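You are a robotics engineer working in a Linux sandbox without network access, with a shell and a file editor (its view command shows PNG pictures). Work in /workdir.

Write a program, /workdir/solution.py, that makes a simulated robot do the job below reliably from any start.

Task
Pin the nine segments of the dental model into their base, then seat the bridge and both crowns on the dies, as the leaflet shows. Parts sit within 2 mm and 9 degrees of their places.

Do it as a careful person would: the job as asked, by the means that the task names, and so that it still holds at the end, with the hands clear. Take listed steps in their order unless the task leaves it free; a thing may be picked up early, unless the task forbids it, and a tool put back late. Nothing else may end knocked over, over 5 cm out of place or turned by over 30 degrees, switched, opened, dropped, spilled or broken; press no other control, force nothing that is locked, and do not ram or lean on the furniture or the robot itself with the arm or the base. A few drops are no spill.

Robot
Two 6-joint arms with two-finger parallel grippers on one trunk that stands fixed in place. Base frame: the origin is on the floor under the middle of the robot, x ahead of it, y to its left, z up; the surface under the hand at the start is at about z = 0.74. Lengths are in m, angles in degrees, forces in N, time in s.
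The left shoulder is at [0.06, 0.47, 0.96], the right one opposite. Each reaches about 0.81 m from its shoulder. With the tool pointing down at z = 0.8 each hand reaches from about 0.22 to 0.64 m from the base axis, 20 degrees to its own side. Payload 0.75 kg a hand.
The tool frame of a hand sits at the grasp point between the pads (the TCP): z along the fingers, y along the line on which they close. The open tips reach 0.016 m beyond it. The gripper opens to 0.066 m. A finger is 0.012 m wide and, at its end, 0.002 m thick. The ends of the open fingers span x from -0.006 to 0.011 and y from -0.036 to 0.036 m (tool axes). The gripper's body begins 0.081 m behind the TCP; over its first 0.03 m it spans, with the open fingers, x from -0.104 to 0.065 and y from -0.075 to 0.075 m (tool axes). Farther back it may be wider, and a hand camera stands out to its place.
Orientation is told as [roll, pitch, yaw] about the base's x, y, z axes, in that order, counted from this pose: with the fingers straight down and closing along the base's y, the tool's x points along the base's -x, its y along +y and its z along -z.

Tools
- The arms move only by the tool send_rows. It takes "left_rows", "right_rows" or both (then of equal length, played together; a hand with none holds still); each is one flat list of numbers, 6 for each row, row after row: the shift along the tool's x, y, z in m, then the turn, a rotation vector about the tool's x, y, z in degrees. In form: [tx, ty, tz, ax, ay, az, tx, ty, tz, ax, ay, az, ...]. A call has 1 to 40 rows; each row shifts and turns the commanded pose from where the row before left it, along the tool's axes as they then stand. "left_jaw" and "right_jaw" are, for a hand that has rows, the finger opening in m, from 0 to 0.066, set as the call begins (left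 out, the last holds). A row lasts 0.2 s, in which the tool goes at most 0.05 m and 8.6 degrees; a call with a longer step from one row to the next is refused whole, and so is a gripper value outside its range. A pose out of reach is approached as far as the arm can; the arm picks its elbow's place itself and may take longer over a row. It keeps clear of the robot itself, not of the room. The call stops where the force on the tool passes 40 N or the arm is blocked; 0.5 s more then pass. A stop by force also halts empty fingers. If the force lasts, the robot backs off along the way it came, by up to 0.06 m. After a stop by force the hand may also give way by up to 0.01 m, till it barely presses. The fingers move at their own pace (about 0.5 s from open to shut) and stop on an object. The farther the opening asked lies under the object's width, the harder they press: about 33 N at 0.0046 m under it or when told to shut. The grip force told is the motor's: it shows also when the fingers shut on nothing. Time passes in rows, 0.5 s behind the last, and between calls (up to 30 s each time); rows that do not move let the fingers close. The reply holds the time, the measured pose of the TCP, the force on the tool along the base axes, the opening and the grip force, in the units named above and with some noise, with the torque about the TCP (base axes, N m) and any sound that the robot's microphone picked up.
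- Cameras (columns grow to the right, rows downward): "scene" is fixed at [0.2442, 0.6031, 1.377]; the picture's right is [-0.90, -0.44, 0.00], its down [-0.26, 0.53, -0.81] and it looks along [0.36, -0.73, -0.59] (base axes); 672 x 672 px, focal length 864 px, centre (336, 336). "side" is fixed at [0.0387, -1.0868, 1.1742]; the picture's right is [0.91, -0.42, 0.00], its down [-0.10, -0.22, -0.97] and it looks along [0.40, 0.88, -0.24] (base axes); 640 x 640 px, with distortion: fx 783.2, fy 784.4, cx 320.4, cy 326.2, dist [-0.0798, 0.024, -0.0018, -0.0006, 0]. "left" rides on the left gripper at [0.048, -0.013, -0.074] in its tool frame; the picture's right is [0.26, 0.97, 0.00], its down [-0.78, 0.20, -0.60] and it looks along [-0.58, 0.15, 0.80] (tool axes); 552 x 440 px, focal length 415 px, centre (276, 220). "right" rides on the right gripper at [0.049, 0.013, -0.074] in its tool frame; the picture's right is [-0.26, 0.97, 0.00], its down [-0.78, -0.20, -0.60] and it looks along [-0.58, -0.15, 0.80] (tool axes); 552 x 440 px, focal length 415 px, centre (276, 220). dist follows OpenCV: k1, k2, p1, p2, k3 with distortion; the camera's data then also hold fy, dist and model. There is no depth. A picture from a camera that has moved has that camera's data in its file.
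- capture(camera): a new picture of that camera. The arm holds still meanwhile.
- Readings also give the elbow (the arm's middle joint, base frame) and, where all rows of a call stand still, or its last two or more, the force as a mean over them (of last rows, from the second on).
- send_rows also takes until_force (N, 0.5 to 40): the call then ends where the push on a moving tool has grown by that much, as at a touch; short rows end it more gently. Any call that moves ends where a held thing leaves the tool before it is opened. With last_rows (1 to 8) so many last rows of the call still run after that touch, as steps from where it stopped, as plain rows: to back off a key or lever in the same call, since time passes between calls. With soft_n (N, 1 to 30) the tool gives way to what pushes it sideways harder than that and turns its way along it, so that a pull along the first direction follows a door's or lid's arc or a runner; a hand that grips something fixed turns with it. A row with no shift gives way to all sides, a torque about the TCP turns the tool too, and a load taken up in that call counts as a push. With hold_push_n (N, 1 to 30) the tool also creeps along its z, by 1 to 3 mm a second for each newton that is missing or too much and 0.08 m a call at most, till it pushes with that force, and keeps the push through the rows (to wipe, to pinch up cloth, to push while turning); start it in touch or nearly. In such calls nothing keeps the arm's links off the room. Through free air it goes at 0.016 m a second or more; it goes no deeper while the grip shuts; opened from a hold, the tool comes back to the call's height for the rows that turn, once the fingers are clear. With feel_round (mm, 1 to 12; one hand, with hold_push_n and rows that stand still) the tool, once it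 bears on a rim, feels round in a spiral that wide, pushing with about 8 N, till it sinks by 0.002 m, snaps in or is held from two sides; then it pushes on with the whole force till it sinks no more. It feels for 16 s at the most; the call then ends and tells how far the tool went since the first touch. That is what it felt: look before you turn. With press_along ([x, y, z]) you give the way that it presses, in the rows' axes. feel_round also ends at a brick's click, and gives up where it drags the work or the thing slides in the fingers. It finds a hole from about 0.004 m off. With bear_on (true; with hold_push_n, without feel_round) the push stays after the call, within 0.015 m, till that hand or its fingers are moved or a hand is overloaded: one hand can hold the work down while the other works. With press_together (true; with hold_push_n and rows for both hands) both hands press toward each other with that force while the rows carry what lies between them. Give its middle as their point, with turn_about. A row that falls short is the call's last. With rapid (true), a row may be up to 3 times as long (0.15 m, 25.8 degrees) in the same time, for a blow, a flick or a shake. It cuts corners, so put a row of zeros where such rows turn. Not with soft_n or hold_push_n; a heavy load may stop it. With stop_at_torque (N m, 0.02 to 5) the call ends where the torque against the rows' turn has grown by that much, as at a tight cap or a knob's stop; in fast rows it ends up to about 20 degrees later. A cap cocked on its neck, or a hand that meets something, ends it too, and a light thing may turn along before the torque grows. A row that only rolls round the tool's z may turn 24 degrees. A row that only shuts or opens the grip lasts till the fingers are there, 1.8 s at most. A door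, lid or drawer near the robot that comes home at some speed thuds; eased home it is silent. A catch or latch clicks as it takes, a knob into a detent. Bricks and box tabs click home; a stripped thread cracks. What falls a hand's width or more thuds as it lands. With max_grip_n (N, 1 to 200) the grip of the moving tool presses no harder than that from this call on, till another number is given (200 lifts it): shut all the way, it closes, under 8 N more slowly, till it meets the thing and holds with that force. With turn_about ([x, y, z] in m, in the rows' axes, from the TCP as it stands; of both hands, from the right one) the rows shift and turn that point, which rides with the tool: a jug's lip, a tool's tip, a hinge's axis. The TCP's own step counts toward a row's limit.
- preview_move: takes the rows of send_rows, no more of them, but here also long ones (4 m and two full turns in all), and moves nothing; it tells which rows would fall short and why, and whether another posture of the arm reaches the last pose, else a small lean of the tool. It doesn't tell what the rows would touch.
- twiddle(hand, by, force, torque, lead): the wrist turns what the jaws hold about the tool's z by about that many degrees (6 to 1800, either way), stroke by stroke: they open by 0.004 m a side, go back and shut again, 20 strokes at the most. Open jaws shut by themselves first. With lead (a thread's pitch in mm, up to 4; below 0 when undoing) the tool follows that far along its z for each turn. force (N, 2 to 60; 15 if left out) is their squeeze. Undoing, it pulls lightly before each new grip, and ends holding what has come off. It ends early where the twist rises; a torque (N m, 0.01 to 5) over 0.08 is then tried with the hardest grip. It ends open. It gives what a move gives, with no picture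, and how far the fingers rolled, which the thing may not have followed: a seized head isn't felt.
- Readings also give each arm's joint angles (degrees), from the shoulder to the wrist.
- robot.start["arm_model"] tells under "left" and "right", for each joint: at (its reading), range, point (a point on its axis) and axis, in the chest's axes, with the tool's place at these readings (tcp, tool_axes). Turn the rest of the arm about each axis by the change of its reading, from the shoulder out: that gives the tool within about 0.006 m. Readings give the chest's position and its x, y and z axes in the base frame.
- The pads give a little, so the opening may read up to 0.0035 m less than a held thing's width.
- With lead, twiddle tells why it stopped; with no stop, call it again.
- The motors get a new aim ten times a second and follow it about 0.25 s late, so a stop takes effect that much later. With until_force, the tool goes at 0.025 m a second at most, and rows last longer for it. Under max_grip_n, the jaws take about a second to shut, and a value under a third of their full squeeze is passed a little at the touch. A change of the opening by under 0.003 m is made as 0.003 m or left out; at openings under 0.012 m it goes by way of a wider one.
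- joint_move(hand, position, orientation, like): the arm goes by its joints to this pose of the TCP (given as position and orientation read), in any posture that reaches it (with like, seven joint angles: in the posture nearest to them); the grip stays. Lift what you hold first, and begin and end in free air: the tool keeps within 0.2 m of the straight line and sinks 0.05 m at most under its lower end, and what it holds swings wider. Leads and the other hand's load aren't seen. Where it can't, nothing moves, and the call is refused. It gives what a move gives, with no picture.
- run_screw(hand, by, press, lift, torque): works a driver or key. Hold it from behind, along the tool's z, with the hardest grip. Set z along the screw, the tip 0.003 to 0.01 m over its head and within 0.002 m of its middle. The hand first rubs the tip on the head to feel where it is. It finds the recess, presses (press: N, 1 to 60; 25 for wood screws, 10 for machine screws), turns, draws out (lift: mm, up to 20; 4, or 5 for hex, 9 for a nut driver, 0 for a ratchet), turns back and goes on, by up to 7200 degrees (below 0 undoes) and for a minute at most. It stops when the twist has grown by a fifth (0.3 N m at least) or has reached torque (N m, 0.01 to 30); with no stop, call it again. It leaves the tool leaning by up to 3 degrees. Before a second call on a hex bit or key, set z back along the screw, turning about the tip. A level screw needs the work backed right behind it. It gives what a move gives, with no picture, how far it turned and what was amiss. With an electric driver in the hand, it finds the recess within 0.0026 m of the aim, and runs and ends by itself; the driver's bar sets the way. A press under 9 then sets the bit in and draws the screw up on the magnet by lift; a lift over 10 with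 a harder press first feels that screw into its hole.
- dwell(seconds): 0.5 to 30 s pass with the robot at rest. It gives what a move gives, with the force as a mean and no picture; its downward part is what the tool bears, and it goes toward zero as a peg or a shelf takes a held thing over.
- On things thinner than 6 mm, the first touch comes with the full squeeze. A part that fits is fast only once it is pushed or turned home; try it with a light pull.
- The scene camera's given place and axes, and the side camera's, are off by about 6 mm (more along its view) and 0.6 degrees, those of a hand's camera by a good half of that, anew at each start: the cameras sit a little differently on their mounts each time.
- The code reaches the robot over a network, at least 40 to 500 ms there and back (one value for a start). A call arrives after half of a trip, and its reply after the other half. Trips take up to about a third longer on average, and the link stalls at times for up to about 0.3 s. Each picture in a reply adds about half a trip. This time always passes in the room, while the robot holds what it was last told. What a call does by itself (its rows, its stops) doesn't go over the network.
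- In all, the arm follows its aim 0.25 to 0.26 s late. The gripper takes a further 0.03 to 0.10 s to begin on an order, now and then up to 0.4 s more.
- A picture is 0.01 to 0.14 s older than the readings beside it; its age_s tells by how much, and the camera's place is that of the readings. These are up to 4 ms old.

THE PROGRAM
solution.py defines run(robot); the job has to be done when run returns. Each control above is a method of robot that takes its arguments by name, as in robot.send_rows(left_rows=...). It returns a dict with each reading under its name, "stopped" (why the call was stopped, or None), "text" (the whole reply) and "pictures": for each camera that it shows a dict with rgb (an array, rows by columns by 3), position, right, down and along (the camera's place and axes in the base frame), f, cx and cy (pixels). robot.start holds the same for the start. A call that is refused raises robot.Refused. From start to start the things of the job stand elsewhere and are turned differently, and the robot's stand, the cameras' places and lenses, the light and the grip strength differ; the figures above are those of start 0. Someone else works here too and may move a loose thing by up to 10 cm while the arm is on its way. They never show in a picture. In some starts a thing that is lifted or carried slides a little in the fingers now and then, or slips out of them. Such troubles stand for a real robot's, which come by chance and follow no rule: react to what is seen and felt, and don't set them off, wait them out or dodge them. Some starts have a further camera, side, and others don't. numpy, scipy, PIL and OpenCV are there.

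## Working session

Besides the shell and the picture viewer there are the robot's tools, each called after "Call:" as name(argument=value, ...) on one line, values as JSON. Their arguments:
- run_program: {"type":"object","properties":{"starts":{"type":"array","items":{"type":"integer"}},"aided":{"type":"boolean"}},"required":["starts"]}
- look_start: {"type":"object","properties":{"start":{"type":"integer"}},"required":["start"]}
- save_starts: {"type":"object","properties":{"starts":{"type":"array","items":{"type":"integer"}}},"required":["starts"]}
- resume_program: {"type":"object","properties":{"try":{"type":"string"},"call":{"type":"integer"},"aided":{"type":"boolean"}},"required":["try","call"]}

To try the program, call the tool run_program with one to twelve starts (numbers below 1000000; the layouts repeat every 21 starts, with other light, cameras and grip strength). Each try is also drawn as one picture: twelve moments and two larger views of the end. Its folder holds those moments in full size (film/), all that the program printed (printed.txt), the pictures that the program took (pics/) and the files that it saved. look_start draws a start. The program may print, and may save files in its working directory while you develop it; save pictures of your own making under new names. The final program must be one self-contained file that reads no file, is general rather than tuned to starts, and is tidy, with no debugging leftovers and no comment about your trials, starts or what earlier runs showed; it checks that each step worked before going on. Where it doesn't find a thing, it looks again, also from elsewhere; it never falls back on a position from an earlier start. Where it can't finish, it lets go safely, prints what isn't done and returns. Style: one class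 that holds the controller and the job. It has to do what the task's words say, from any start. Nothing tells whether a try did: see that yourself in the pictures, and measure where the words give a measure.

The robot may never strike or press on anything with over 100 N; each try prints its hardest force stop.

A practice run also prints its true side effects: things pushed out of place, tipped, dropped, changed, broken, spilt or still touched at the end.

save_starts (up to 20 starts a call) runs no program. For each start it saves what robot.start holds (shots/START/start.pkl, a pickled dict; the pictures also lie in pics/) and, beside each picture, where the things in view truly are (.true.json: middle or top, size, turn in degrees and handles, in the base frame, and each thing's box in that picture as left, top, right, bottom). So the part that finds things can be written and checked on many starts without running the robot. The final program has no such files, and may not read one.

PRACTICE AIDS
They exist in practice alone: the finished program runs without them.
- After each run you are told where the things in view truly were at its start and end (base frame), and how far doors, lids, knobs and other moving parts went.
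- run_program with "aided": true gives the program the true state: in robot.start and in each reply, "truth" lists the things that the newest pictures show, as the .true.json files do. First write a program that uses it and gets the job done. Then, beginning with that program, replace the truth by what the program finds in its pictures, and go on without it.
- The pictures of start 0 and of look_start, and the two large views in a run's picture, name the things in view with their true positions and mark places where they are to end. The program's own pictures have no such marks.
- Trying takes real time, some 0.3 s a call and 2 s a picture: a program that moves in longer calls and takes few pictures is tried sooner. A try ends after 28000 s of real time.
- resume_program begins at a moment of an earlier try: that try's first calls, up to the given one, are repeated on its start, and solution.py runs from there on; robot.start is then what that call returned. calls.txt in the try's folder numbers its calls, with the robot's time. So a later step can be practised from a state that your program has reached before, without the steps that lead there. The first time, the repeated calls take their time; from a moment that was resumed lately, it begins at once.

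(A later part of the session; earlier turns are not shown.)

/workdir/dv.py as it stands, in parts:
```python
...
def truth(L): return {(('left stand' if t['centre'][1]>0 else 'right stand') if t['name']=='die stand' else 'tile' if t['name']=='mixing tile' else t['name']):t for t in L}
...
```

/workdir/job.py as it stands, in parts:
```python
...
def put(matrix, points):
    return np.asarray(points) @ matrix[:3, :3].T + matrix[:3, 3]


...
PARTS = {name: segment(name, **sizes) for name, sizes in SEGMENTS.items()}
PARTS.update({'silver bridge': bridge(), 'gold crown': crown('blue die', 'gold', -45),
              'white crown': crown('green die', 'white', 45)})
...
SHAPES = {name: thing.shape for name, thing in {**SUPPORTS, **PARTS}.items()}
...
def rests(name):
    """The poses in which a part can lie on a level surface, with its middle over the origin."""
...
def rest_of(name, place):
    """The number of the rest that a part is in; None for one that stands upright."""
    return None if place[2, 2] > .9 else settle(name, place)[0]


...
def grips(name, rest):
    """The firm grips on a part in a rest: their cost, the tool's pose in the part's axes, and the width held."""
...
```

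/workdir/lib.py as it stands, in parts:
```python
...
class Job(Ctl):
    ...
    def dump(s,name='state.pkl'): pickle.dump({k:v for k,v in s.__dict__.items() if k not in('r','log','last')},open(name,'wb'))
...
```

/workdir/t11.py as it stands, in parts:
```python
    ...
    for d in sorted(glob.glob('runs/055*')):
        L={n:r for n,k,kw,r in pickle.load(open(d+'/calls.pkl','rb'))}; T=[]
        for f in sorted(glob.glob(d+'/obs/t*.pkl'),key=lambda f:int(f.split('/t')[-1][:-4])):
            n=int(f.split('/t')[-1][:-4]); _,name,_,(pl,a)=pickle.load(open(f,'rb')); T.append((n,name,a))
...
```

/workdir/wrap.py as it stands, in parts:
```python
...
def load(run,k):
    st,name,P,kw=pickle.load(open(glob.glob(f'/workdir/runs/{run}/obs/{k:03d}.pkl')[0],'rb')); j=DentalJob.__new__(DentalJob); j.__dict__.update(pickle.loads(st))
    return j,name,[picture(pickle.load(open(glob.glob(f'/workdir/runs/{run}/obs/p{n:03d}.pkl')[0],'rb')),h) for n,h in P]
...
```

View /workdir/tmp/a.png

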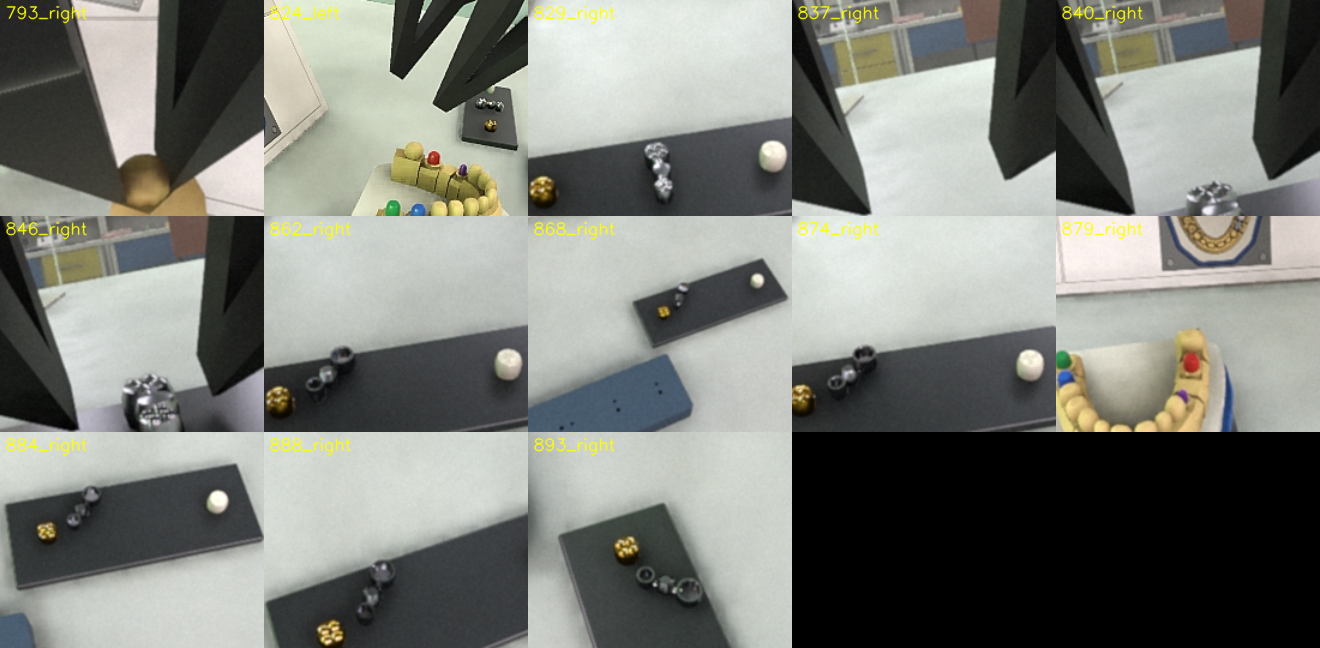

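```bash
cd /workdir && cat > tmp/b1.py <<'E'
from wrap import *
import io,contextlib
N='silver bridge'
for i,r in enumerate(rests(N)): print(i,r[2,:3].round(2),put(r,SHAPES[N].middle).round(1),len(grips(N,rest_of(N,r))))
rows=[]
for d in sorted(glob.glob('runs/0[56]*')):
    fs=[f for f in sorted(glob.glob(d+'/obs/t*.pkl'),key=lambda f:int(os.path.basename(f)[1:-4])) if pickle.load(open(f,'rb'))[1]==N]
    if not fs or not os.path.exists(d+'/calls.pkl'): continue
    log={n:r for n,k,kw,r in pickle.load(open(d+'/calls.pkl','rb'))}
    for f in fs:
        st,name,P,(places,a)=pickle.load(open(f,'rb')); t=truth(log[P[0][0]].get('truth') or []).get(N)
        if t: rows.append((d,f,len(places),t))
print(len(rows),rows[0][3])
for d,f,n,t in rows:
    if n<100 and n>20: print(d[5:],os.path.basename(f),n,np.round(np.array(t['centre'])*1e3),t['yaw'],t.get('tilt'),end=' | ')
pickle.dump(rows,open('tmp/brows.pkl','wb'))
E
python tmp/b1.py | cut -c1-3000
```

```text
0 [0. 0. 1.] [0. 0. 4.] 193
1 [ 0.01  0.   -1.  ] [0.  0.  4.2] 87
2 [ 0.08  1.   -0.03] [0.  0.  4.5] 148
3 [ 0.08 -1.   -0.03] [0.  0.  4.6] 152
177 {'name': 'silver bridge', 'centre': [0.467, -0.33, 0.744], 'size': [0.026, 0.01, 0.008], 'yaw': -144.0, 'tilt': 180, 'foot_top_z': [0.74, 0.748]}
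055_start101 t1113.pkl 75 [ 467. -330.  744.] -144.0 180 | 055_start101 t1208.pkl 75 [ 467. -330.  744.] -144.0 180 | 055_start101 t1257.pkl 75 [ 350. -214.  744.] -101.0 0 | 055_start101 t1287.pkl 75 [ 350. -214.  744.] -101.0 0 | 055_start101 t1381.pkl 75 [ 350. -214.  744.] -101.0 0 | 055_start101 t1403.pkl 75 [ 350. -214.  744.] -101.0 0 | 055_start101 t1425.pkl 75 [ 350. -214.  744.] -101.0 0 | 055_start101 t1446.pkl 75 [ 350. -214.  744.] -101.0 0 | 055_start102 t1119.pkl 75 [ 267. -120.  744.] -104.0 85 | 055_start102 t1139.pkl 75 [ 267. -120.  744.] -104.0 85 | 055_start102 t1236.pkl 75 [ 267. -120.  744.] -104.0 85 | 055_start102 t1291.pkl 75 [ 425. -398.  744.] 76.0 180 | 055_start102 t1742.pkl 75 [ 450. -415.  744.] -74.0 180 | 055_start102 t1767.pkl 75 [ 450. -415.  744.] -74.0 180 | 055_start104 t1091.pkl 75 [ 465. -318.  744.] 77.0 85 | 055_start104 t1115.pkl 75 [ 465. -318.  744.] 77.0 85 | 055_start104 t1210.pkl 75 [ 465. -318.  744.] 77.0 85 | 055_start104 t1231.pkl 75 [ 465. -318.  744.] 77.0 85 | 055_start104 t1323.pkl 75 [ 465. -318.  744.] 77.0 85 | 055_start104 t1347.pkl 75 [ 465. -318.  744.] 77.0 85 | 055_start104 t1523.pkl 75 [ 465. -318.  744.] 77.0 85 | 055_start104 t1543.pkl 75 [ 465. -318.  744.] 77.0 85 | 055_start104 t1565.pkl 75 [ 465. -318.  744.] 77.0 85 | 055_start104 t1622.pkl 75 [ 444. -398.  745.] 79.0 112 | 055_start104 t1716.pkl 75 [ 444. -398.  745.] 79.0 112 | 055_start104 t1725.pkl 75 [ 444. -398.  745.] 79.0 112 | 055_start104 t1766.pkl 75 [ 444. -398.  745.] 79.0 112 | 055_start104 t1859.pkl 75 [ 444. -398.  745.] 79.0 112 | 055_start104 t1882.pkl 75 [ 444. -398.  745.] 79.0 112 | 057_start117 t632.pkl 60 [ 308. -218.  744.] 71.0 85 | 057_start117 t953.pkl 60 [ 267. -126.  745.] 115.0 112 | 057_start117 t1127.pkl 60 [ 267. -126.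  745.] 115.0 112 | 057_start117 t1189.pkl 60 [ 247. -176.  744.] -15.0 85 | 057_start118 t823.pkl 60 [ 551. -426.  744.] -26.0 85 | 057_start118 t893.pkl 60 [ 550. -426.  744.] -29.0 85 | 057_start118 t1050.pkl 60 [ 550. -426.  744.] -29.0 85 | 057_start118 t1072.pkl 60 [ 550. -426.  744.] -29.0 85 | 057_start118 t1160.pkl 60 [ 446. -459.  744.] 85.0 85 | 057_start118 t1208.pkl 60 [ 418. -439.  744.] -87.0 90 | 057_start118 t1257.pkl 60 [ 298. -317.  745.] 92.0 112 | 057_start118 t1311.pkl 60 [ 425. -433.  744.] -61.0 90 | 057_start118 t1476.pkl 60 [ 425. -433.  744.] -61.0 90 | 057_start119 t491.pkl 60 [381.  22. 744.] -94.0 0 | 057_start120 t633.pkl 60 [ 482. -290.  744.] 156.0 180 | 057_start120 t683.pkl 60 [ 457. -436.  744.] -98.0 180 | 057_start120 t760.pkl 60 [ 388. -402.  744.] -135.0 85 | 057_start120 t800.pkl 60 [ 407. -386.  745.] 119.0 112 | 057_start120 t836.pkl 60 [ 368. -418.  744.] 124.0 85 | 057_start120 t882.pkl 60 [ 460. -361.  744.] -134.0 0 | 059_start121 t544.pkl 60 [ 626. -228.  750.] -40.0 0 | 059_start121 t557.pkl 60 [ 626. -228.  750.] -40.0 0 | 059_start121 t569.pkl 60 [ 626. -228.  750.] -40.0 0 | 059_start121 t573.pkl 60 [ 626. -228.  750.] -40.0 0 
```

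```bash
cd /workdir && wc -l job.py solution.py && grep -n "    def \|^def \|^class " job.py
```

```text
  1991 job.py
  1974 solution.py
  3965 total
22:def pose(rotation=np.eye(3), place=(0, 0, 0)):
28:def rotation_of(vector):
32:def vector_of(rotation):
36:def at(x, y, z, yaw=0.):
41:def raised(matrix, height):
45:def inverse(matrix):
49:def put(matrix, points):
53:def step(twist):
58:def gap(start, end):
64:def adjoint(matrix):
70:def aimed(azimuth, tilt):
75:def unit(vectors):
79:def spread(shift, turn):
94:def shoulder(hand):
98:def bearing(hand, point):
103:def nearer_hand(point):
107:def forward(hand, joints):
120:def reach_left(hand, tool):
125:def within_reach(hand, tool, spare):
131:def solve_arm(hand, tool):
147:def trail_terms(hand, joints, ways):
154:def tool_from(position, orientation):
158:def read_joints(reply, hand):
179:def box(xs, ys, zs):
183:def rings(x, y, levels, oval=1., turn=0., corners=10):
190:def slab(half_outline, levels):
199:def model(pieces, spacing=.6):
223:def entry(planes, origins, rays):
231:def covers(shape, points):
236:def clearance(bodies, points):
288:def segment(name, seat, stand, slot, pins, stations, teeth=(), die=None):
311:def stump(die):
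315:def stump_place(die):
319:def mouth(x, y, radius):
323:def crown(die, colour, slot):
331:def bridge():
386:def fingers(tool, opening):
390:def whole_hand(tool, opening):
394:def cloud(bodies, every=1):
398:def overlap(bodies, points, margin):
409:def loosened(width):
414:def release_height(tool, width, points):
420:def pinch(points, tool):
437:def rests(name):
451:def settle(name, place):
463:def rest_of(name, place):
468:def skimming(spot, azimuth, tilt):
473:def holding_poses(name, rest):
485:def unsteadiness(points, tool, width, lying):
496:def grips(name, rest):
511:def steepness(grip):
517:def taker_for(grip, takers):
530:def camera_pose(shot):
535:def project(picture, points):
540:def rays_through(picture, pixels):
544:def colours_at(image, pixels):
549:def fine_detail(picture):
556:def in_view(picture, pixels, border=4):
560:def cast(bodies, origin, rays):
575:def agreement(changes, tints):
580:def find_edges(picture, pixels, normals, tints, reach):
612:class Trouble(Exception):
616:class DentalJob:
619:    def __init__(self, robot):
641:    def assume(self, name, parent, place, covariance):
647:    def loosen(self, name, covariance):
650:    def assume_lying(self, name, place, shift, turn):
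655:    def slacken(self, name, degrees):
666:    def world(self, name):
671:    def twists(self, name):
679:    def relative_twists(self, name, viewer):
682:    def hand_over(self, name, parent):
689:    def snapshot(self):
692:    def restore(self, snapshot, correction=None):
698:    def opening(self, hand):
701:    def held_by(self, hand):
704:    def things(self, without=()):
710:    def obstacles(self, name):
718:    def bench_map(self, low, high):
729:    def capture(self, hand):
743:    def outline(self, picture, names):
784:    def search(self, names, pictures):
816:    def shown(self, names, pictures):
827:    def weigh_edges(self, picture, names, reach, correction):
847:    def observe(self, name, *pictures, least=.5):
865:    def best_fit(self, name, pictures, suppose, options, least=.5, enough=.8, handicap=0.):
881:    def follow(self, name, pictures):
883:        def fit(views, **limits):
892:    def hangs_on(self, name, picture):
903:    def stump_shows(self, die, picture):
910:    def screens(self, name, picture):
916:    def read_cusps(self, name, picture):
938:    def likely_places(self, name, picture):
970:    def spot(self, name, picture):
972:        def suppose(place):
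985:    def oddness(self, name, picture, points, numbers):
1005:    def gloss(self, name, picture):
1016:    def try_places(self, name, picture, places, shift, turn):
1031:    def note(self, reply):
1044:    def joints_for(self, hand, tool):
1051:    def lead(self, hand, goal, ways):
1057:    def learn_trail(self, hand, start, ways):
1072:    def order(self, control, **arguments):
1082:    def set_jaws(self, hand, opening, rows=3, **options):
1085:    def shut(self, hand, force):
1089:    def command_joints(self, hand, joints):
1105:    def swing(self, hand, tool):
1111:    def move(self, hand, tool, learn=False):
1125:    def turn_joints(self, hand, turns):
1130:    def rates(self, hand, point):
1134:    def way_up(self, hand, tool, pivot, rise):
1144:    def stroke(self, hand, tool, way):
1150:    def lift(self, hand, height):
1155:    def apart(self, hand, tools, other_tool):
1157:        def read(side, tool):
1165:    def route(self, hand, tool):
1167:        def high(place):
1170:        def off_trunk(place):
1181:    def travel(self, hand, tool, opening=None, meeting=False):
1198:    def lowest(self, hand, tool):
1205:    def looking_at(self, hand, target, azimuth, tilt, distance, low=8.):
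1211:    def strain(self, hand, tools):
1225:    def reaching(self, hand, grip, *places):
1229:    def choices(self, name, hand, rest, *sources):
1238:    def whim(self):
1242:    def crowding(self, name, grip, points):
1250:    def open_width(self, name, grip):
1253:    def has_room(self, tool, opening, points):
1256:    def plan_grip(self, name, source=None):
1269:    def setters(self, name, hand, rest, points, count):
1278:    def takers(self, name, hand, points):
1282:    def prospects(self, name, points):
1294:    def plan_lay(self, name, holds):
1321:    def plan_pick(self, name):
1342:    def plan_tow(self, name):
1366:    def plan_meeting(self, name, tools):
1381:    def plan_turn(self, name):
1388:        def room(place):
1409:    def plan_view(self, hand, name, place, tilts, other_eye=None, other_tool=None):
1436:    def lookout(self, hand, number=0):
1441:    def find(self, name, hand=None, first=0):
1450:    def calibrate(self, hand):
1458:    def prepare(self):
1472:    def sees(self, name):
1480:    def look_at_part(self, name):
1484:    def stands_there(self, name):
1496:    def look_down(self, name, place, other_eye=None):
1505:    def lies_there(self, name, spot, radius, last):
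1537:    def near_spots(self, name):
1549:    def odd_spots(self, name):
1570:    def locate(self, name):
1588:    def turn_support(self, name):
1608:    def close_on(self, name, grip):
1613:        def over(height):
1641:    def tow(self, name):
1656:    def take(self, name):
1675:    def grasp(self, name, hand, grip):
1703:    def pass_over(self, name, taker):
1716:    def grip_on(self, name):
1720:    def carry_on(self, name, stuck):
1733:    def lay_down(self, name):
1744:    def seat_of(self, name):
1749:    def look_at_seat(self, name, degrees):
1763:    def misturn(self, name):
1767:    def away(self, name):
1771:    def tool_over_seat(self, name, height, aside=0.):
1775:    def feet_errors(self, name):
1780:    def slant(self, name):
1785:    def aim(self, name, nudge):
1809:    def enter(self, name):
1821:    def sink(self, name):
1841:    def watch(self, name, tool):
1847:    def set_down(self, name):
1872:    def shows_cusps(self, name, picture):
1876:    def is_seated(self, name):
1894:    def press(self, name):
1908:    def gets_home(self, name):
1917:    def recover(self, name):
1937:    def fit(self, name):
1964:    def withdraw(self, hand):
1972:    def run(self):
1990:def run(robot):
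```

```bash
cd /workdir && sed -n 1436,1991p job.py
```

```text
    def lookout(self, hand, number=0):
        """Poses high over a hand's side of the bench."""
        x, y, azimuth = LOOKOUTS[number]
        return self.looking_at(hand, np.array([x, -SIDE[hand] * y, BENCH]), -SIDE[hand] * azimuth, -5, 420, low=3)

    def find(self, name, hand=None, first=0):
        """Looks for a support from one lookout after another."""
        hand = hand or SUPPORTS[name].hand
        for number in np.roll(range(4), -first):
            self.travel(hand, self.lookout(hand, number), 66)
            if self.spot(name, self.capture(hand)):
                return
        raise Trouble(f'the {name} is not to be seen')

    def calibrate(self, hand):
        """Finds how a hand's camera sits, from the outline of the fingers."""
        for number, opening in enumerate((30, 44, 20, 36)):
            self.travel(hand, self.lookout(hand, number), opening)
            if self.best_fit(hand, [self.capture(hand)], lambda _: None, range(4), least=.82, enough=1):
                return
        raise Trouble(f'the {hand} camera does not show the fingers')

    def prepare(self):
        """Calibrates the hand cameras on the fingers and the arms on the base, and finds all things."""
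        for hand in SIDE:
            self.calibrate(hand)
        self.find('base', first=1)
        for hand in ('right', 'left'):
            for azimuth, tilt, distance in ((35, 5, 260), (70, 25, 170), (20, 22, 170)):
                view = self.looking_at(hand, self.world('base')[:3, 3], -SIDE[hand] * azimuth, tilt, distance)
                self.travel(hand, view, 66)
                self.observe('base', self.capture(hand))
            for name, support in SUPPORTS.items():
                if name != 'base' and support.hand == hand:
                    self.find(name)

    def sees(self, name):
        """Measures a part, and what it stands on, with the working hand's camera; tells whether it is there."""
        picture, parent = self.capture(self.hand), self.parent[name]
        if parent not in SUPPORTS:
            return self.follow(name, [picture]) > 0
        return (self.follow(parent, [picture]) > 0 and self.shown([name], [picture]) > .7 * PARTS[name].least_share
                and not (parent == 'base' and any(self.stump_shows(die, picture) for die in PARTS[name].dies)))

    def look_at_part(self, name):
        if not self.sees(name):
            raise Trouble(f'the {name} is not where it was')

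    def stands_there(self, name):
        """Takes a near look at a standing part, if possible from where it will be taken; tells whether it is there."""
        if self.parent[name] != 'base':
            self.slacken(self.parent[name], 2.5)
        plan, target = self.plan_grip(name), put(self.world(name), 10 * UP)
        self.hand = plan.hand
        azimuths = [np.degrees(np.arctan2(*(self.world(name) @ plan.grip.tool)[1::-1, 2]))] if plan.grip else []
        azimuths.append(bearing(self.hand, target))
        tools = [self.looking_at(self.hand, target, azimuth, 12, 190) for azimuth in azimuths]
        self.travel(self.hand, next((tool for tool in tools if self.strain(self.hand, [tool]) < np.inf), tools[-1]), 60)
        return self.sees(name)

    def look_down(self, name, place, other_eye=None):
        """A picture of a part in a place from above; None where the working hand can't get one."""
        try:
            view = self.plan_view(self.hand, name, place, (-20, -5), other_eye)
        except Trouble:
            return None
        self.travel(self.hand, view, 66)
        return self.capture(self.hand)

    def lies_there(self, name, spot, radius, last):
        """Looks at a spot from two sides and tells whether a part lies near it. Tries all its rests and yaws."""
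        self.hand = nearer_hand(spot)
        self.assume_lying(name, at(*spot - 5 * UP) @ rests(name)[0], 30, 30)
        picture = self.look_down(name, self.world(name))
        if not picture:
            return False
        points, numbers = self.bench_map(spot[:2] - 80, spot[:2] + 80)
        odd = cv2.GaussianBlur(np.nan_to_num(self.oddness(name, picture, points, numbers)).clip(0), (0, 0), 3)
        distances = np.linalg.norm(points - spot, axis=2)
        spot = points.reshape(-1, 3)[np.argmax(odd * (distances < radius) - 1e-6 * distances)]
        kinds = {round(rest[2, 2]): rest for rest in rests(name)}.values() if name in CROWNS else rests(name)
        places = [at(*spot - 5 * UP, yaw) @ rest for rest in kinds for yaw in range(0, 360, 24)]
        merits, places = self.try_places(name, picture, places, 4, 9)
        if merits.max() < 0:
            return False
        if name not in self.lifted:
            # What someone has only pushed aside is likely to stand as it did.
            merits += [10 * (np.linalg.norm(gap(last, place)[3:]) < .3) for place in places]
        best = [i for i in np.argsort(-merits) if merits[i] >= np.sort(merits.reshape(-1, 15)[i // 15])[-2]]
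        picture = self.look_down(name, places[best[0]], self.world(picture.camera)[:3, 3]) or picture
        more_merits, places = self.try_places(name, picture, places[best], 3, 3)
        merits = merits[best] + more_merits
        place = places[merits.argmax()]
        if name in CROWNS:
            # Till its cusps are seen, a crown that doesn't stand as it did is thought to lie the handiest way.
            turned = [place @ at(0, 0, 0, turn) for turn in range(0, 360, 30)]
            place = (pose(last[:3, :3], place[:3, 3]) if min(place[2, 2], last[2, 2]) > .9
                     else min(turned, key=lambda each: self.plan_grip(name, each).cost))
        self.assume_lying(name, place, 1.5, 2)
        return merits.max() > 0 and self.follow(name, [picture]) > (0 if PARTS[name].dies else .6)

    def near_spots(self, name):
        """Looks all round its slot for a part that stands free, and may have been pushed aside."""
        part = PARTS[name]
        slot = self.world(part.support) @ part.slot
        points = self.bench_map(slot[:2, 3] - 108, slot[:2, 3] + 109)[0][::6, ::6].reshape(-1, 3)
        places = [pose(slot[:3, :3], point - 5 * UP) for point in points if np.linalg.norm(point - slot[:3, 3]) < 110]
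        for turn in (-20, 40):
            azimuth = bearing(part.hand, slot[:3, 3]) + turn
            self.travel(part.hand, self.looking_at(part.hand, slot[:3, 3], azimuth, -11, 260, low=0), 66)
            merits, fits = self.try_places(name, self.capture(part.hand), places, 4, 4)
            yield put(fits[merits.argmax()], 5 * UP)

    def odd_spots(self, name):
        """Looks all over the bench for what may be a lost part. Pictures of parts on the leaflet show at other spots
        from each lookout, so most lookouts have to agree."""
        points, numbers = self.bench_map((NEAR_EDGE, -620), (740, 560))
        views = []
        for hand in SIDE:
            for number in (*range(1, len(LOOKOUTS)), 0):
                self.travel(hand, self.lookout(hand, number), 66)
                views.append(self.oddness(name, self.capture(hand), points, numbers))
        count = np.isfinite(views).sum(0)
        distances = np.min([np.linalg.norm((points - shoulder(hand))[..., :2], axis=2) for hand in SIDE], 0)
        by_leaflet = (points[..., 0] > FAR_EDGE + 45) & (np.abs(points[..., 1]) < 350)
        odd = np.take_along_axis(np.sort(views, 0), count[None] // 3, 0)[0]
        odd = np.pad(np.where((distances < ARM_SPAN) & (count > 1) & ~by_leaflet, odd, 0)[6:-6, 6:-6], 6)
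        for _ in range(5):
            spot = points.reshape(-1, 3)[odd.argmax()]
            print('   odd', spot, odd.max())
            if odd.max() > .02:
                yield spot
            odd[np.linalg.norm(points - spot, axis=2) < 40] = 0

    def locate(self, name):
        """Finds a part and takes a near look at it: where it was last, in its slot, in its seat, or lying about."""
        part, last = PARTS[name], self.world(name)
        middle = put(last, part.shape.middle)
        if self.stands_there(name) if self.parent[name] else self.lies_there(name, middle, 50, last):
            return
        for support, place in ((part.support, part.slot), ('base', part.seat)):
            self.assume(name, support, place, IN_SLOT)
            if support != 'base':
                self.find(support)
            if self.stands_there(name):
                return
        spots = chain(self.near_spots(name) if part.dies else (), self.odd_spots(name))
        if not any(self.lies_there(name, spot, 8 if part.dies else 30, last) for spot in spots):
            self.assume(name, part.support, part.slot, IN_SLOT)
            self.mishaps += 3
            raise Trouble(f'the {name} is nowhere to be seen')

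    def turn_support(self, name):
        """Takes a support across its width and slides it to a handier place."""
        hand, start = SUPPORTS[name].hand, self.world(name)
        place, handle = self.plan_turn(name)
        self.travel(hand, raised(start @ handle, 45), 66)
        if not self.follow(name, [self.capture(hand)]):
            raise Trouble(f'the {name} is not where it was')
        start = self.world(name)
        for height in (20, 5, 0):
            self.move(hand, raised(start @ handle, height), learn=True)
        self.turn_joints(hand, np.zeros(6))
        self.shut(hand, FIRM)
        if abs(self.opening(hand) - SUPPORT_WIDTH) < 5:
            self.turned.add(name)
            self.assume(name, None, place, spread((4, 4, .5), (.1, .1, 3)))
            for share in (.25, .5, .75, 1):
                self.move(hand, start @ step(gap(start, place) * share) @ handle)
        self.set_jaws(hand, 66)
        self.lift(hand, 45)

    def close_on(self, name, grip):
        """Brings the open fingers to a part and shuts them on it."""
        hand, opening, meeting = self.hand, self.open_width(name, grip), self.parent[name] in SIDE
        up = self.world(name)[:3, 2] if meeting else UP

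        def over(height):
            return at(*height * up) @ self.world(name) @ grip.tool
        self.travel(hand, over(16), opening, meeting)
        self.look_at_part(name)
        way = self.way_up(hand, over(0), put(over(0), NIB), 7 * up)
        self.stroke(hand, over(4), way)
        self.look_at_part(name)
        extra, allowance = 0., np.zeros(3)
        for _ in range(7):
            for _ in range(5):
                if self.stroke(hand, at(*allowance) @ over(extra), way) < .75:
                    break
            self.turn_joints(hand, np.zeros(6))
            self.look_at_part(name)
            miss = put(self.world(hand), NIB) - put(over(extra), NIB)
            print('   grip miss', miss)
            if np.linalg.norm(miss) < 1.3 and abs(miss @ up) < .7 and abs(miss @ over(0)[:3, 1]) < .9:
                self.shut(hand, GENTLE)
                print('   width', self.opening(hand), grip.width, 0)
                if EMPTY < self.opening(hand) < grip.width + .9:
                    return
                # Jaws that stay too wide have caught something under the hold.
                extra += .5 * (self.opening(hand) > EMPTY)
                self.set_jaws(hand, opening)
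                self.slacken(name, 2)
            allowance = np.clip(allowance - .5 * miss, -1, 1)
        raise Trouble(f'the fingers get no hold on the {name}')

    def tow(self, name):
        """Draws a loose part over the bench."""
        if self.parent[name]:
            raise Trouble(f'there is no way to hold the {name}')
        self.hand, grip, way = self.plan_tow(name)
        print('   tow', way, grip.width)
        self.close_on(name, grip)
        self.lifted.add(name)
        place, tool = self.world(name), self.world(self.hand)
        for share in np.linspace(0, 1, 4):
            self.assume_lying(name, at(*way * share) @ place, 15, 30)
            self.move(self.hand, at(*way * share + 4 * UP) @ tool)
        self.set_jaws(self.hand, self.open_width(name, grip))
        self.lift(self.hand, 45)

    def take(self, name):
        """Picks a part up that has just been looked at, or first draws it to where that can be done."""
        support = self.parent[name]
        if name in CROWNS:
            self.read_cusps(name, self.capture(self.hand))
        plan = self.plan_grip(name) if support == PARTS[name].support else self.plan_pick(name)
        print('   cost', plan.cost)
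        if plan.cost > AWKWARD and support == PARTS[name].support and support not in self.turned:
            self.turn_support(support)
            self.locate(name)
            plan = self.plan_grip(name)
        if plan.grip is None and support == PARTS[name].support:
            plan = self.plan_pick(name)
        if plan.grip is None:
            self.tow(name)
            return
        print('   plan', plan.hand, plan.cost, rest_of(name, self.world(name)), plan.grip.width, *[[np.degrees(np.arctan2(T[1, 2], T[0, 2])).round(), np.degrees(np.arccos(-T[2, 2]) * -np.sign(T[2, 0])).round()] for T in (self.world(name) @ plan.grip.tool, self.seat_of(name) @ plan.grip.tool)])
        self.grasp(name, plan.hand, plan.grip)

    def grasp(self, name, hand, grip):
        """Shuts a hand on a part and lifts it off what carries it; if that is the other hand, it lets go."""
        self.hand, carrier, part = hand, self.parent[name], PARTS[name]
        self.close_on(name, grip)
        self.lifted.add(name)
        self.hand_over(name, hand)
        self.loosen(name, spread(.6, .3))
        self.slacken(name, 3)
        start = self.world(hand)
        if carrier in SIDE:
            self.set_jaws(carrier, self.opening(carrier) + 12)
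            self.move(hand, self.world(name) @ at(0, 0, 25) @ inverse(self.local[name]))
            self.swing(carrier, self.world(carrier) @ at(0, 0, -80))
        else:
            self.lift(hand, 30)
        self.shut(hand, FIRM)
        picture = self.capture(hand)
        if carrier == part.support and part.pins and self.hangs_on(name, picture):
            for height in (10, 1):
                self.move(hand, raised(start, height))
            self.assume(name, carrier, part.slot, IN_SLOT)
            self.slacken(carrier, 10)
            raise Trouble(f'the {name} sticks in its stand')
        if self.opening(hand) < EMPTY or not self.follow(name, [picture]):
            raise Trouble(f'the {name} is not in the hand')
        if name in CROWNS:
            self.read_cusps(name, picture)

    def pass_over(self, name, taker):
        """Holds a part out for the other hand to take."""
        hand, other = self.hand, OTHER[self.hand]
        place = self.plan_meeting(name, {hand: inverse(self.local[name]), other: taker.tool})
        print('   meet', place[:3, 3], [np.degrees(self.joints_for(h, place @ T)).round() for h, T in ((hand, inverse(self.local[name])), (other, taker.tool))])
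        self.travel(other, place @ at(0, 0, 20) @ taker.tool @ at(0, 0, -80), self.open_width(name, taker))
        self.travel(hand, place @ inverse(self.local[name]) @ at(0, 0, -60))
        self.travel(hand, place @ inverse(self.local[name]), meeting=True)
        self.shut(hand, GENTLE)
        if not self.follow(name, [self.capture(other), self.capture(hand)]):
            raise Trouble(f'the {name} is not in the hand')
        self.grasp(name, other, taker)

    def grip_on(self, name):
        """The grip in which a part is held."""
        return SimpleNamespace(cost=0., tool=inverse(self.local[name]), width=self.opening(self.hand) + PAD_GIVE)

    def carry_on(self, name, stuck):
        """Does the best next thing with a held part: sets it, passes it to the other hand, or lays it down."""
        grip, points, seat = self.grip_on(name), self.obstacles(name), self.seat_of(name)
        setting = steepness(grip) + self.reaching(self.hand, grip, seat) + self.crowding(name, grip, points)
        passing, taker = taker_for(grip, self.takers(name, OTHER[self.hand], points) if setting > AWKWARD else [])
        print('   carry', setting, passing)
        if stuck or min(setting, passing) > 1.5 * HOPELESS:
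            self.lay_down(name)
        elif passing + PASSING < setting:
            self.pass_over(name, taker)
        else:
            self.set_down(name)

    def lay_down(self, name):
        """Lets a held part go just over the bench."""
        hand, plan = self.hand, self.plan_lay(name, [(self.hand, self.grip_on(name))])
        print('   lay', plan.cost, rest_of(name, plan.rest), put(plan.rest, SHAPES[name].middle), np.degrees(np.arccos(-plan.tool[2, 2]) * -np.sign(plan.tool[2, 0])))
        self.travel(hand, raised(plan.tool, 20))
        for height in (8, 0):
            self.move(hand, raised(plan.tool, height), learn=True)
        self.assume_lying(name, plan.rest, 10, 20)
        self.set_jaws(hand, plan.grip.width + 14)
        self.lift(hand, 45)

    def seat_of(self, name):
        """Where a part is to end; crowns follow their dies, which have some play."""
        shifts = [put(self.world(die), stump(die)) - put(self.seat_of(die), stump(die)) for die in PARTS[name].dies]
        return at(*np.mean(shifts or [np.zeros(3)], 0)) @ self.world('base') @ PARTS[name].seat

    def look_at_seat(self, name, degrees):
        """Measures a part and the base with both cameras. Returns the part's twist from its seat."""
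        pictures = [self.capture(hand) for hand in (self.hand, OTHER[self.hand])]
        self.slacken(name, degrees)
        for picture in pictures[::-1]:
            self.observe('base', picture)
        if not self.follow(name, pictures):
            raise Trouble(f'the {name} is not to be seen at its seat')
        if name in CROWNS:
            self.read_cusps(name, pictures[0])
        twist = gap(self.seat_of(name), self.world(name))
        print('   at seat', twist[:3], np.degrees(twist[3:]))
        return twist

    def misturn(self, name):
        """By how many degrees a crown is turned from its place; other parts are lined up by their two feet."""
        return np.degrees(gap(self.seat_of(name), self.world(name))[5]) * (name in CROWNS)

    def away(self, name):
        """The direction in which a part's seat is free."""
        return self.seat_of(name)[:3, 0] * PARTS[name].free_side

    def tool_over_seat(self, name, height, aside=0.):
        """The tool pose that holds a part over its seat, so far away from the segment before it."""
        return at(*(height * UP + aside * self.away(name))) @ self.seat_of(name) @ inverse(self.local[name])

    def feet_errors(self, name):
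        """How far a held part's pins or mouths are from the middles of what takes them."""
        part = PARTS[name]
        return put(self.world(name), part.feet) - put(raised(self.seat_of(name), part.depth), part.feet)

    def slant(self, name):
        """Where a held part goes for each mm that it sinks by the shoulder alone, and that joint's turn for it."""
        rate = self.rates(self.hand, put(self.world(name), PARTS[name].feet[0]))[:3, 1]
        return rate / -rate[2], -1 / rate[2]

    def aim(self, name, nudge):
        """Strokes down to just over the seat till the part would go in by the shoulder alone; tells if it would."""
        part, hand = PARTS[name], self.hand
        mouth = put(self.seat_of(name), part.feet.mean(0) + part.depth * UP)
        way = self.way_up(hand, self.tool_over_seat(name, part.depth), mouth, STROKE * (UP + DRIFT * self.away(name)))
        margin, looked = 4., False
        for count in range(24):
            slant = self.slant(name)[0]
            tool = self.tool_over_seat(name, part.depth - .5 + margin, .15 + .6 * margin)
            error = self.stroke(hand, at(*(nudge - slant * (HOVER + .5))) @ tool, way)
            if not margin and (not looked or error > 2):
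                self.look_at_seat(name, 2)
                self.order(self.robot.dwell, seconds=.5)
                looked = True
            errors = self.feet_errors(name)
            height = errors[0, 2]
            misses = np.linalg.norm((errors + slant * (height + .5) - nudge - .15 * self.away(name))[:, :2], axis=1)
            print('   aim', margin, (errors + slant * (height + .5) - nudge).ravel()[:2], misses, 'height %.1f' % height)
            centred = misses[0] < .4 + .01 * count and misses.max() < .6 + .01 * count
            if not margin and height < 3 and centred and abs(self.misturn(name)) < 4:
                return True
            margin = min(error, 4) * (error > 1.5)
        return False

    def enter(self, name):
        """Lowers an aimed part by the shoulder alone, a path that is known exactly; tells whether it went in."""
        for _ in range(3):
            height = self.feet_errors(name)[0, 2]
            self.turn_joints(self.hand, np.eye(6)[1] * self.slant(name)[1] * (height + 2.5))
            now = self.feet_errors(name)[0, 2]
            print('   enter', self.feet_errors(name).ravel())
            if now < -1.3 or height - now < .3 and now < .2:
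                break
        self.look_at_seat(name, 2)
        return self.feet_errors(name)[0, 2] < -1

    def sink(self, name):
        """Lowers an entered part as far as the fingers have room; tells whether it is deep enough to be let go."""
        part, hand = PARTS[name], self.hand
        room = release_height(self.tool_over_seat(name, 0), self.opening(hand) + PAD_GIVE, cloud(self.things(), 2))
        lowest = np.clip(room, .3 * part.depth, .5 * part.depth)
        print('   room', room)
        for _ in range(3):
            twist = gap(self.seat_of(name), self.world(name))
            if twist[2] < lowest + 1:
                break
            held = put(self.world(hand), NIB)
            shift = put(self.tool_over_seat(name, lowest), NIB) - held
            rates = self.rates(hand, held)[:3, 1:3]
            self.turn_joints(hand, np.r_[0, np.linalg.lstsq(rates, shift, rcond=None)[0], 0, 0, 0])
            if twist[2] - self.look_at_seat(name, 2)[2] < .4:
                break
        twist = gap(self.seat_of(name), self.world(name))
        straight = np.degrees(np.linalg.norm(twist[3:])) < 10 and abs(self.misturn(name)) < 6
        return straight and twist[2] < .68 * part.depth

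    def watch(self, name, tool):
        """Brings the free hand to where it sees a part's seat past the other; tells whether that had to make way."""
        eye = put(tool, self.local[self.hand + ' camera'][:3, 3])
        view = self.plan_view(OTHER[self.hand], name, raised(self.seat_of(name), 2), (5, 18, 30), eye, tool)
        return self.travel(OTHER[self.hand], view, 66)

    def set_down(self, name):
        """Puts a held part into its seat and lets it go."""
        part, hand = PARTS[name], self.hand
        low, high = self.tool_over_seat(name, 2), self.tool_over_seat(name, part.depth + 22, 5)
        self.watch(name, low)
        for _ in range(3):
            if not (self.travel(hand, high) and self.watch(name, low)):
                break
        for attempt in range(8):
            self.look_at_seat(name, 3)
            nudge = .4 * (attempt > 1) * np.array([np.cos(2.4 * attempt), np.sin(2.4 * attempt), 0])
            if self.aim(name, nudge) and self.enter(name) and self.sink(name):
                break
            height = gap(self.seat_of(name), self.world(name))[2]
            if height < part.depth - 2:
                self.move(hand, raised(self.world(hand), part.depth + 2 - height))
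            self.move(hand, at(*(18 * UP + 4 * self.away(name))) @ self.world(hand))
        else:
            raise Trouble(f'the {name} does not go in')
        print('   free', gap(self.seat_of(name), self.world(name))[2])
        self.hand_over(name, 'base')
        self.set_jaws(hand, loosened(self.opening(hand) + PAD_GIVE))
        self.lift(hand, 30)
        self.set_jaws(hand, 40)

    def shows_cusps(self, name, picture):
        """Reads the cusps of a crown that is on its die; tells whether they are plain to see."""
        return picture and self.observe('base', picture) and self.read_cusps(name, picture)

    def is_seated(self, name):
        """Has the watching hand look where a part that was let go over its seat has come to rest."""
        part, last = PARTS[name], self.local[name]
        home, pictures = part.seat @ at(0, 0, 0, self.misturn(name)), [self.capture(OTHER[self.hand])]
        self.assume(name, 'base', home, spread(3, 5))
        self.observe('base', *pictures)
        guesses = [(home, spread((.4, .4, .6), 1.5)), (last, spread((1, 1, 3), 4 * part.give)),
                   (last, spread(3, 12 * part.give))]
        limits = dict(least=.25, enough=.6, handicap=.25) if part.dies else dict(handicap=.07)
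        if (not self.best_fit(name, pictures, lambda guess: self.assume(name, 'base', *guess), guesses, **limits)
                or any(self.stump_shows(die, *pictures) for die in part.dies)):
            raise Trouble(f'the {name} is not to be seen at its seat')
        if name in CROWNS and not self.shows_cusps(name, self.capture(self.hand)):
            self.shows_cusps(name, self.look_down(name, self.world(name)))
        twist = gap(self.seat_of(name), self.world(name))
        print('   SEATED', name, twist[:3], np.degrees(twist[3:]))
        return np.linalg.norm([*twist[:2], max(twist[2], 0)]) < 1.6 and np.degrees(np.linalg.norm(twist[3:])) < 7.5

    def press(self, name):
        """Pushes a part that stands proud home with the shut fingers."""
        hand, corners = self.hand, PARTS[name].shape.points
        top = corners[corners[:, 2] > corners[:, 2].max() - 1.5]
        top = top[np.linalg.norm(top - top.mean(0), axis=1).argmin()] if np.ptp(top[:, 0]) > 12 else top.mean(0)
        touch, home = (pose(aimed(bearing(hand, place[:3, 3]), 35), put(place, top)) @ at(*-NIB)
                       for place in (self.world(name), self.seat_of(name)))
        self.watch(name, home)
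        self.travel(hand, raised(touch, 15), 0)
        for tool in (raised(touch, 9), raised(touch, 4), raised(home, -2)):
            self.move(hand, tool)
        self.lift(hand, 35)
        self.set_jaws(hand, 40)

    def gets_home(self, name):
        """Tells whether a part at its seat is home, if need be after a push."""
        if self.is_seated(name):
            return True
        if np.hypot(*gap(self.seat_of(name), self.world(name))[:2]) > 2.5 or abs(self.misturn(name)) > 6:
            return False
        self.press(name)
        return self.is_seated(name)

    def recover(self, name):
        """Gets the hands clear after a step that did not work, and finds out whether one still holds the part."""
        part, holder = PARTS[name], self.parent[name]
        if holder in SIDE and self.opening(holder) < EMPTY:
            self.assume(name, part.support, part.slot, IN_SLOT)
        meeting = np.linalg.norm((self.world('left') - self.world('right'))[:3, 3]) < MEETING
        for hand in sorted(SIDE, key=self.held_by) if meeting else [self.hand]:
            if not self.held_by(hand):
                self.set_jaws(hand, min(loosened(self.opening(hand) + PAD_GIVE), 66))
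            if meeting:
                self.swing(hand, self.world(hand) @ at(0, 0, -45))
            elif self.lowest(hand, self.world(hand)) < CRUISE - 5:
                self.lift(hand, 30)
        if self.parent[name] in SIDE:
            self.hand, held = holder, self.local[name]
            turned = [at(*NIB) @ step(np.radians([0, 0, 0, 0, turn, 0])) @ at(*-NIB) @ held
                      for turn in (0, -20, 20, -40, 40, -60, 60)]
            self.best_fit(name, [self.capture(holder)], lambda place: self.assume(name, holder, place, spread(2, 8)),
                          turned, least=.55, handicap=.03)

    def fit(self, name):
        """Brings a part into its seat, going on from wherever a step that did not work has left it."""
        self.mishaps, upsets = 0, 0
        for _ in range(16):
            try:
                if upsets:
                    self.recover(name)
                if self.parent[name] not in SIDE:
                    self.locate(name)
                    if self.parent[name] == 'base':
                        self.watch(name, self.world(self.hand))
                        if self.gets_home(name):
                            return
                    upsets = 0
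                    self.take(name)
                if self.parent[name] in SIDE:
                    self.carry_on(name, stuck=upsets > 2)
                if self.parent[name] == 'base' and self.gets_home(name):
                    return
                upsets = 0
            except Trouble as trouble:
                print(f'Trying again: {trouble}.')
                self.mishaps, upsets = self.mishaps + 1, upsets + 1
                if self.mishaps > 8:
                    break
        raise Trouble(f'the {name} could not be fitted')

    def withdraw(self, hand):
        """Lays down what a hand still holds, and takes the hand clear."""
        self.hand = hand
        for name in self.held_by(hand):
            if self.opening(hand) > EMPTY:
                self.lay_down(name)
        self.travel(hand, self.lookout(hand), 66)

    def run(self):
        try:
            self.prepare()
            for name in PARTS:
                self.fit(name)
                self.assume(name, 'base', PARTS[name].seat, IN_SEAT)
                self.done.add(name)
        except Trouble as trouble:
            print(f'Giving up: {trouble}.')
        for hand in SIDE:
            try:
                self.withdraw(hand)
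            except Trouble as trouble:
                print(f'The {hand} hand is not clear: {trouble}.')
        missing = [name for name in PARTS if name not in self.done]
        print('Not done: ' + ', '.join(missing) + '.' if missing else 'All twelve parts are seated.')


def run(robot):
    DentalJob(robot).run()
```

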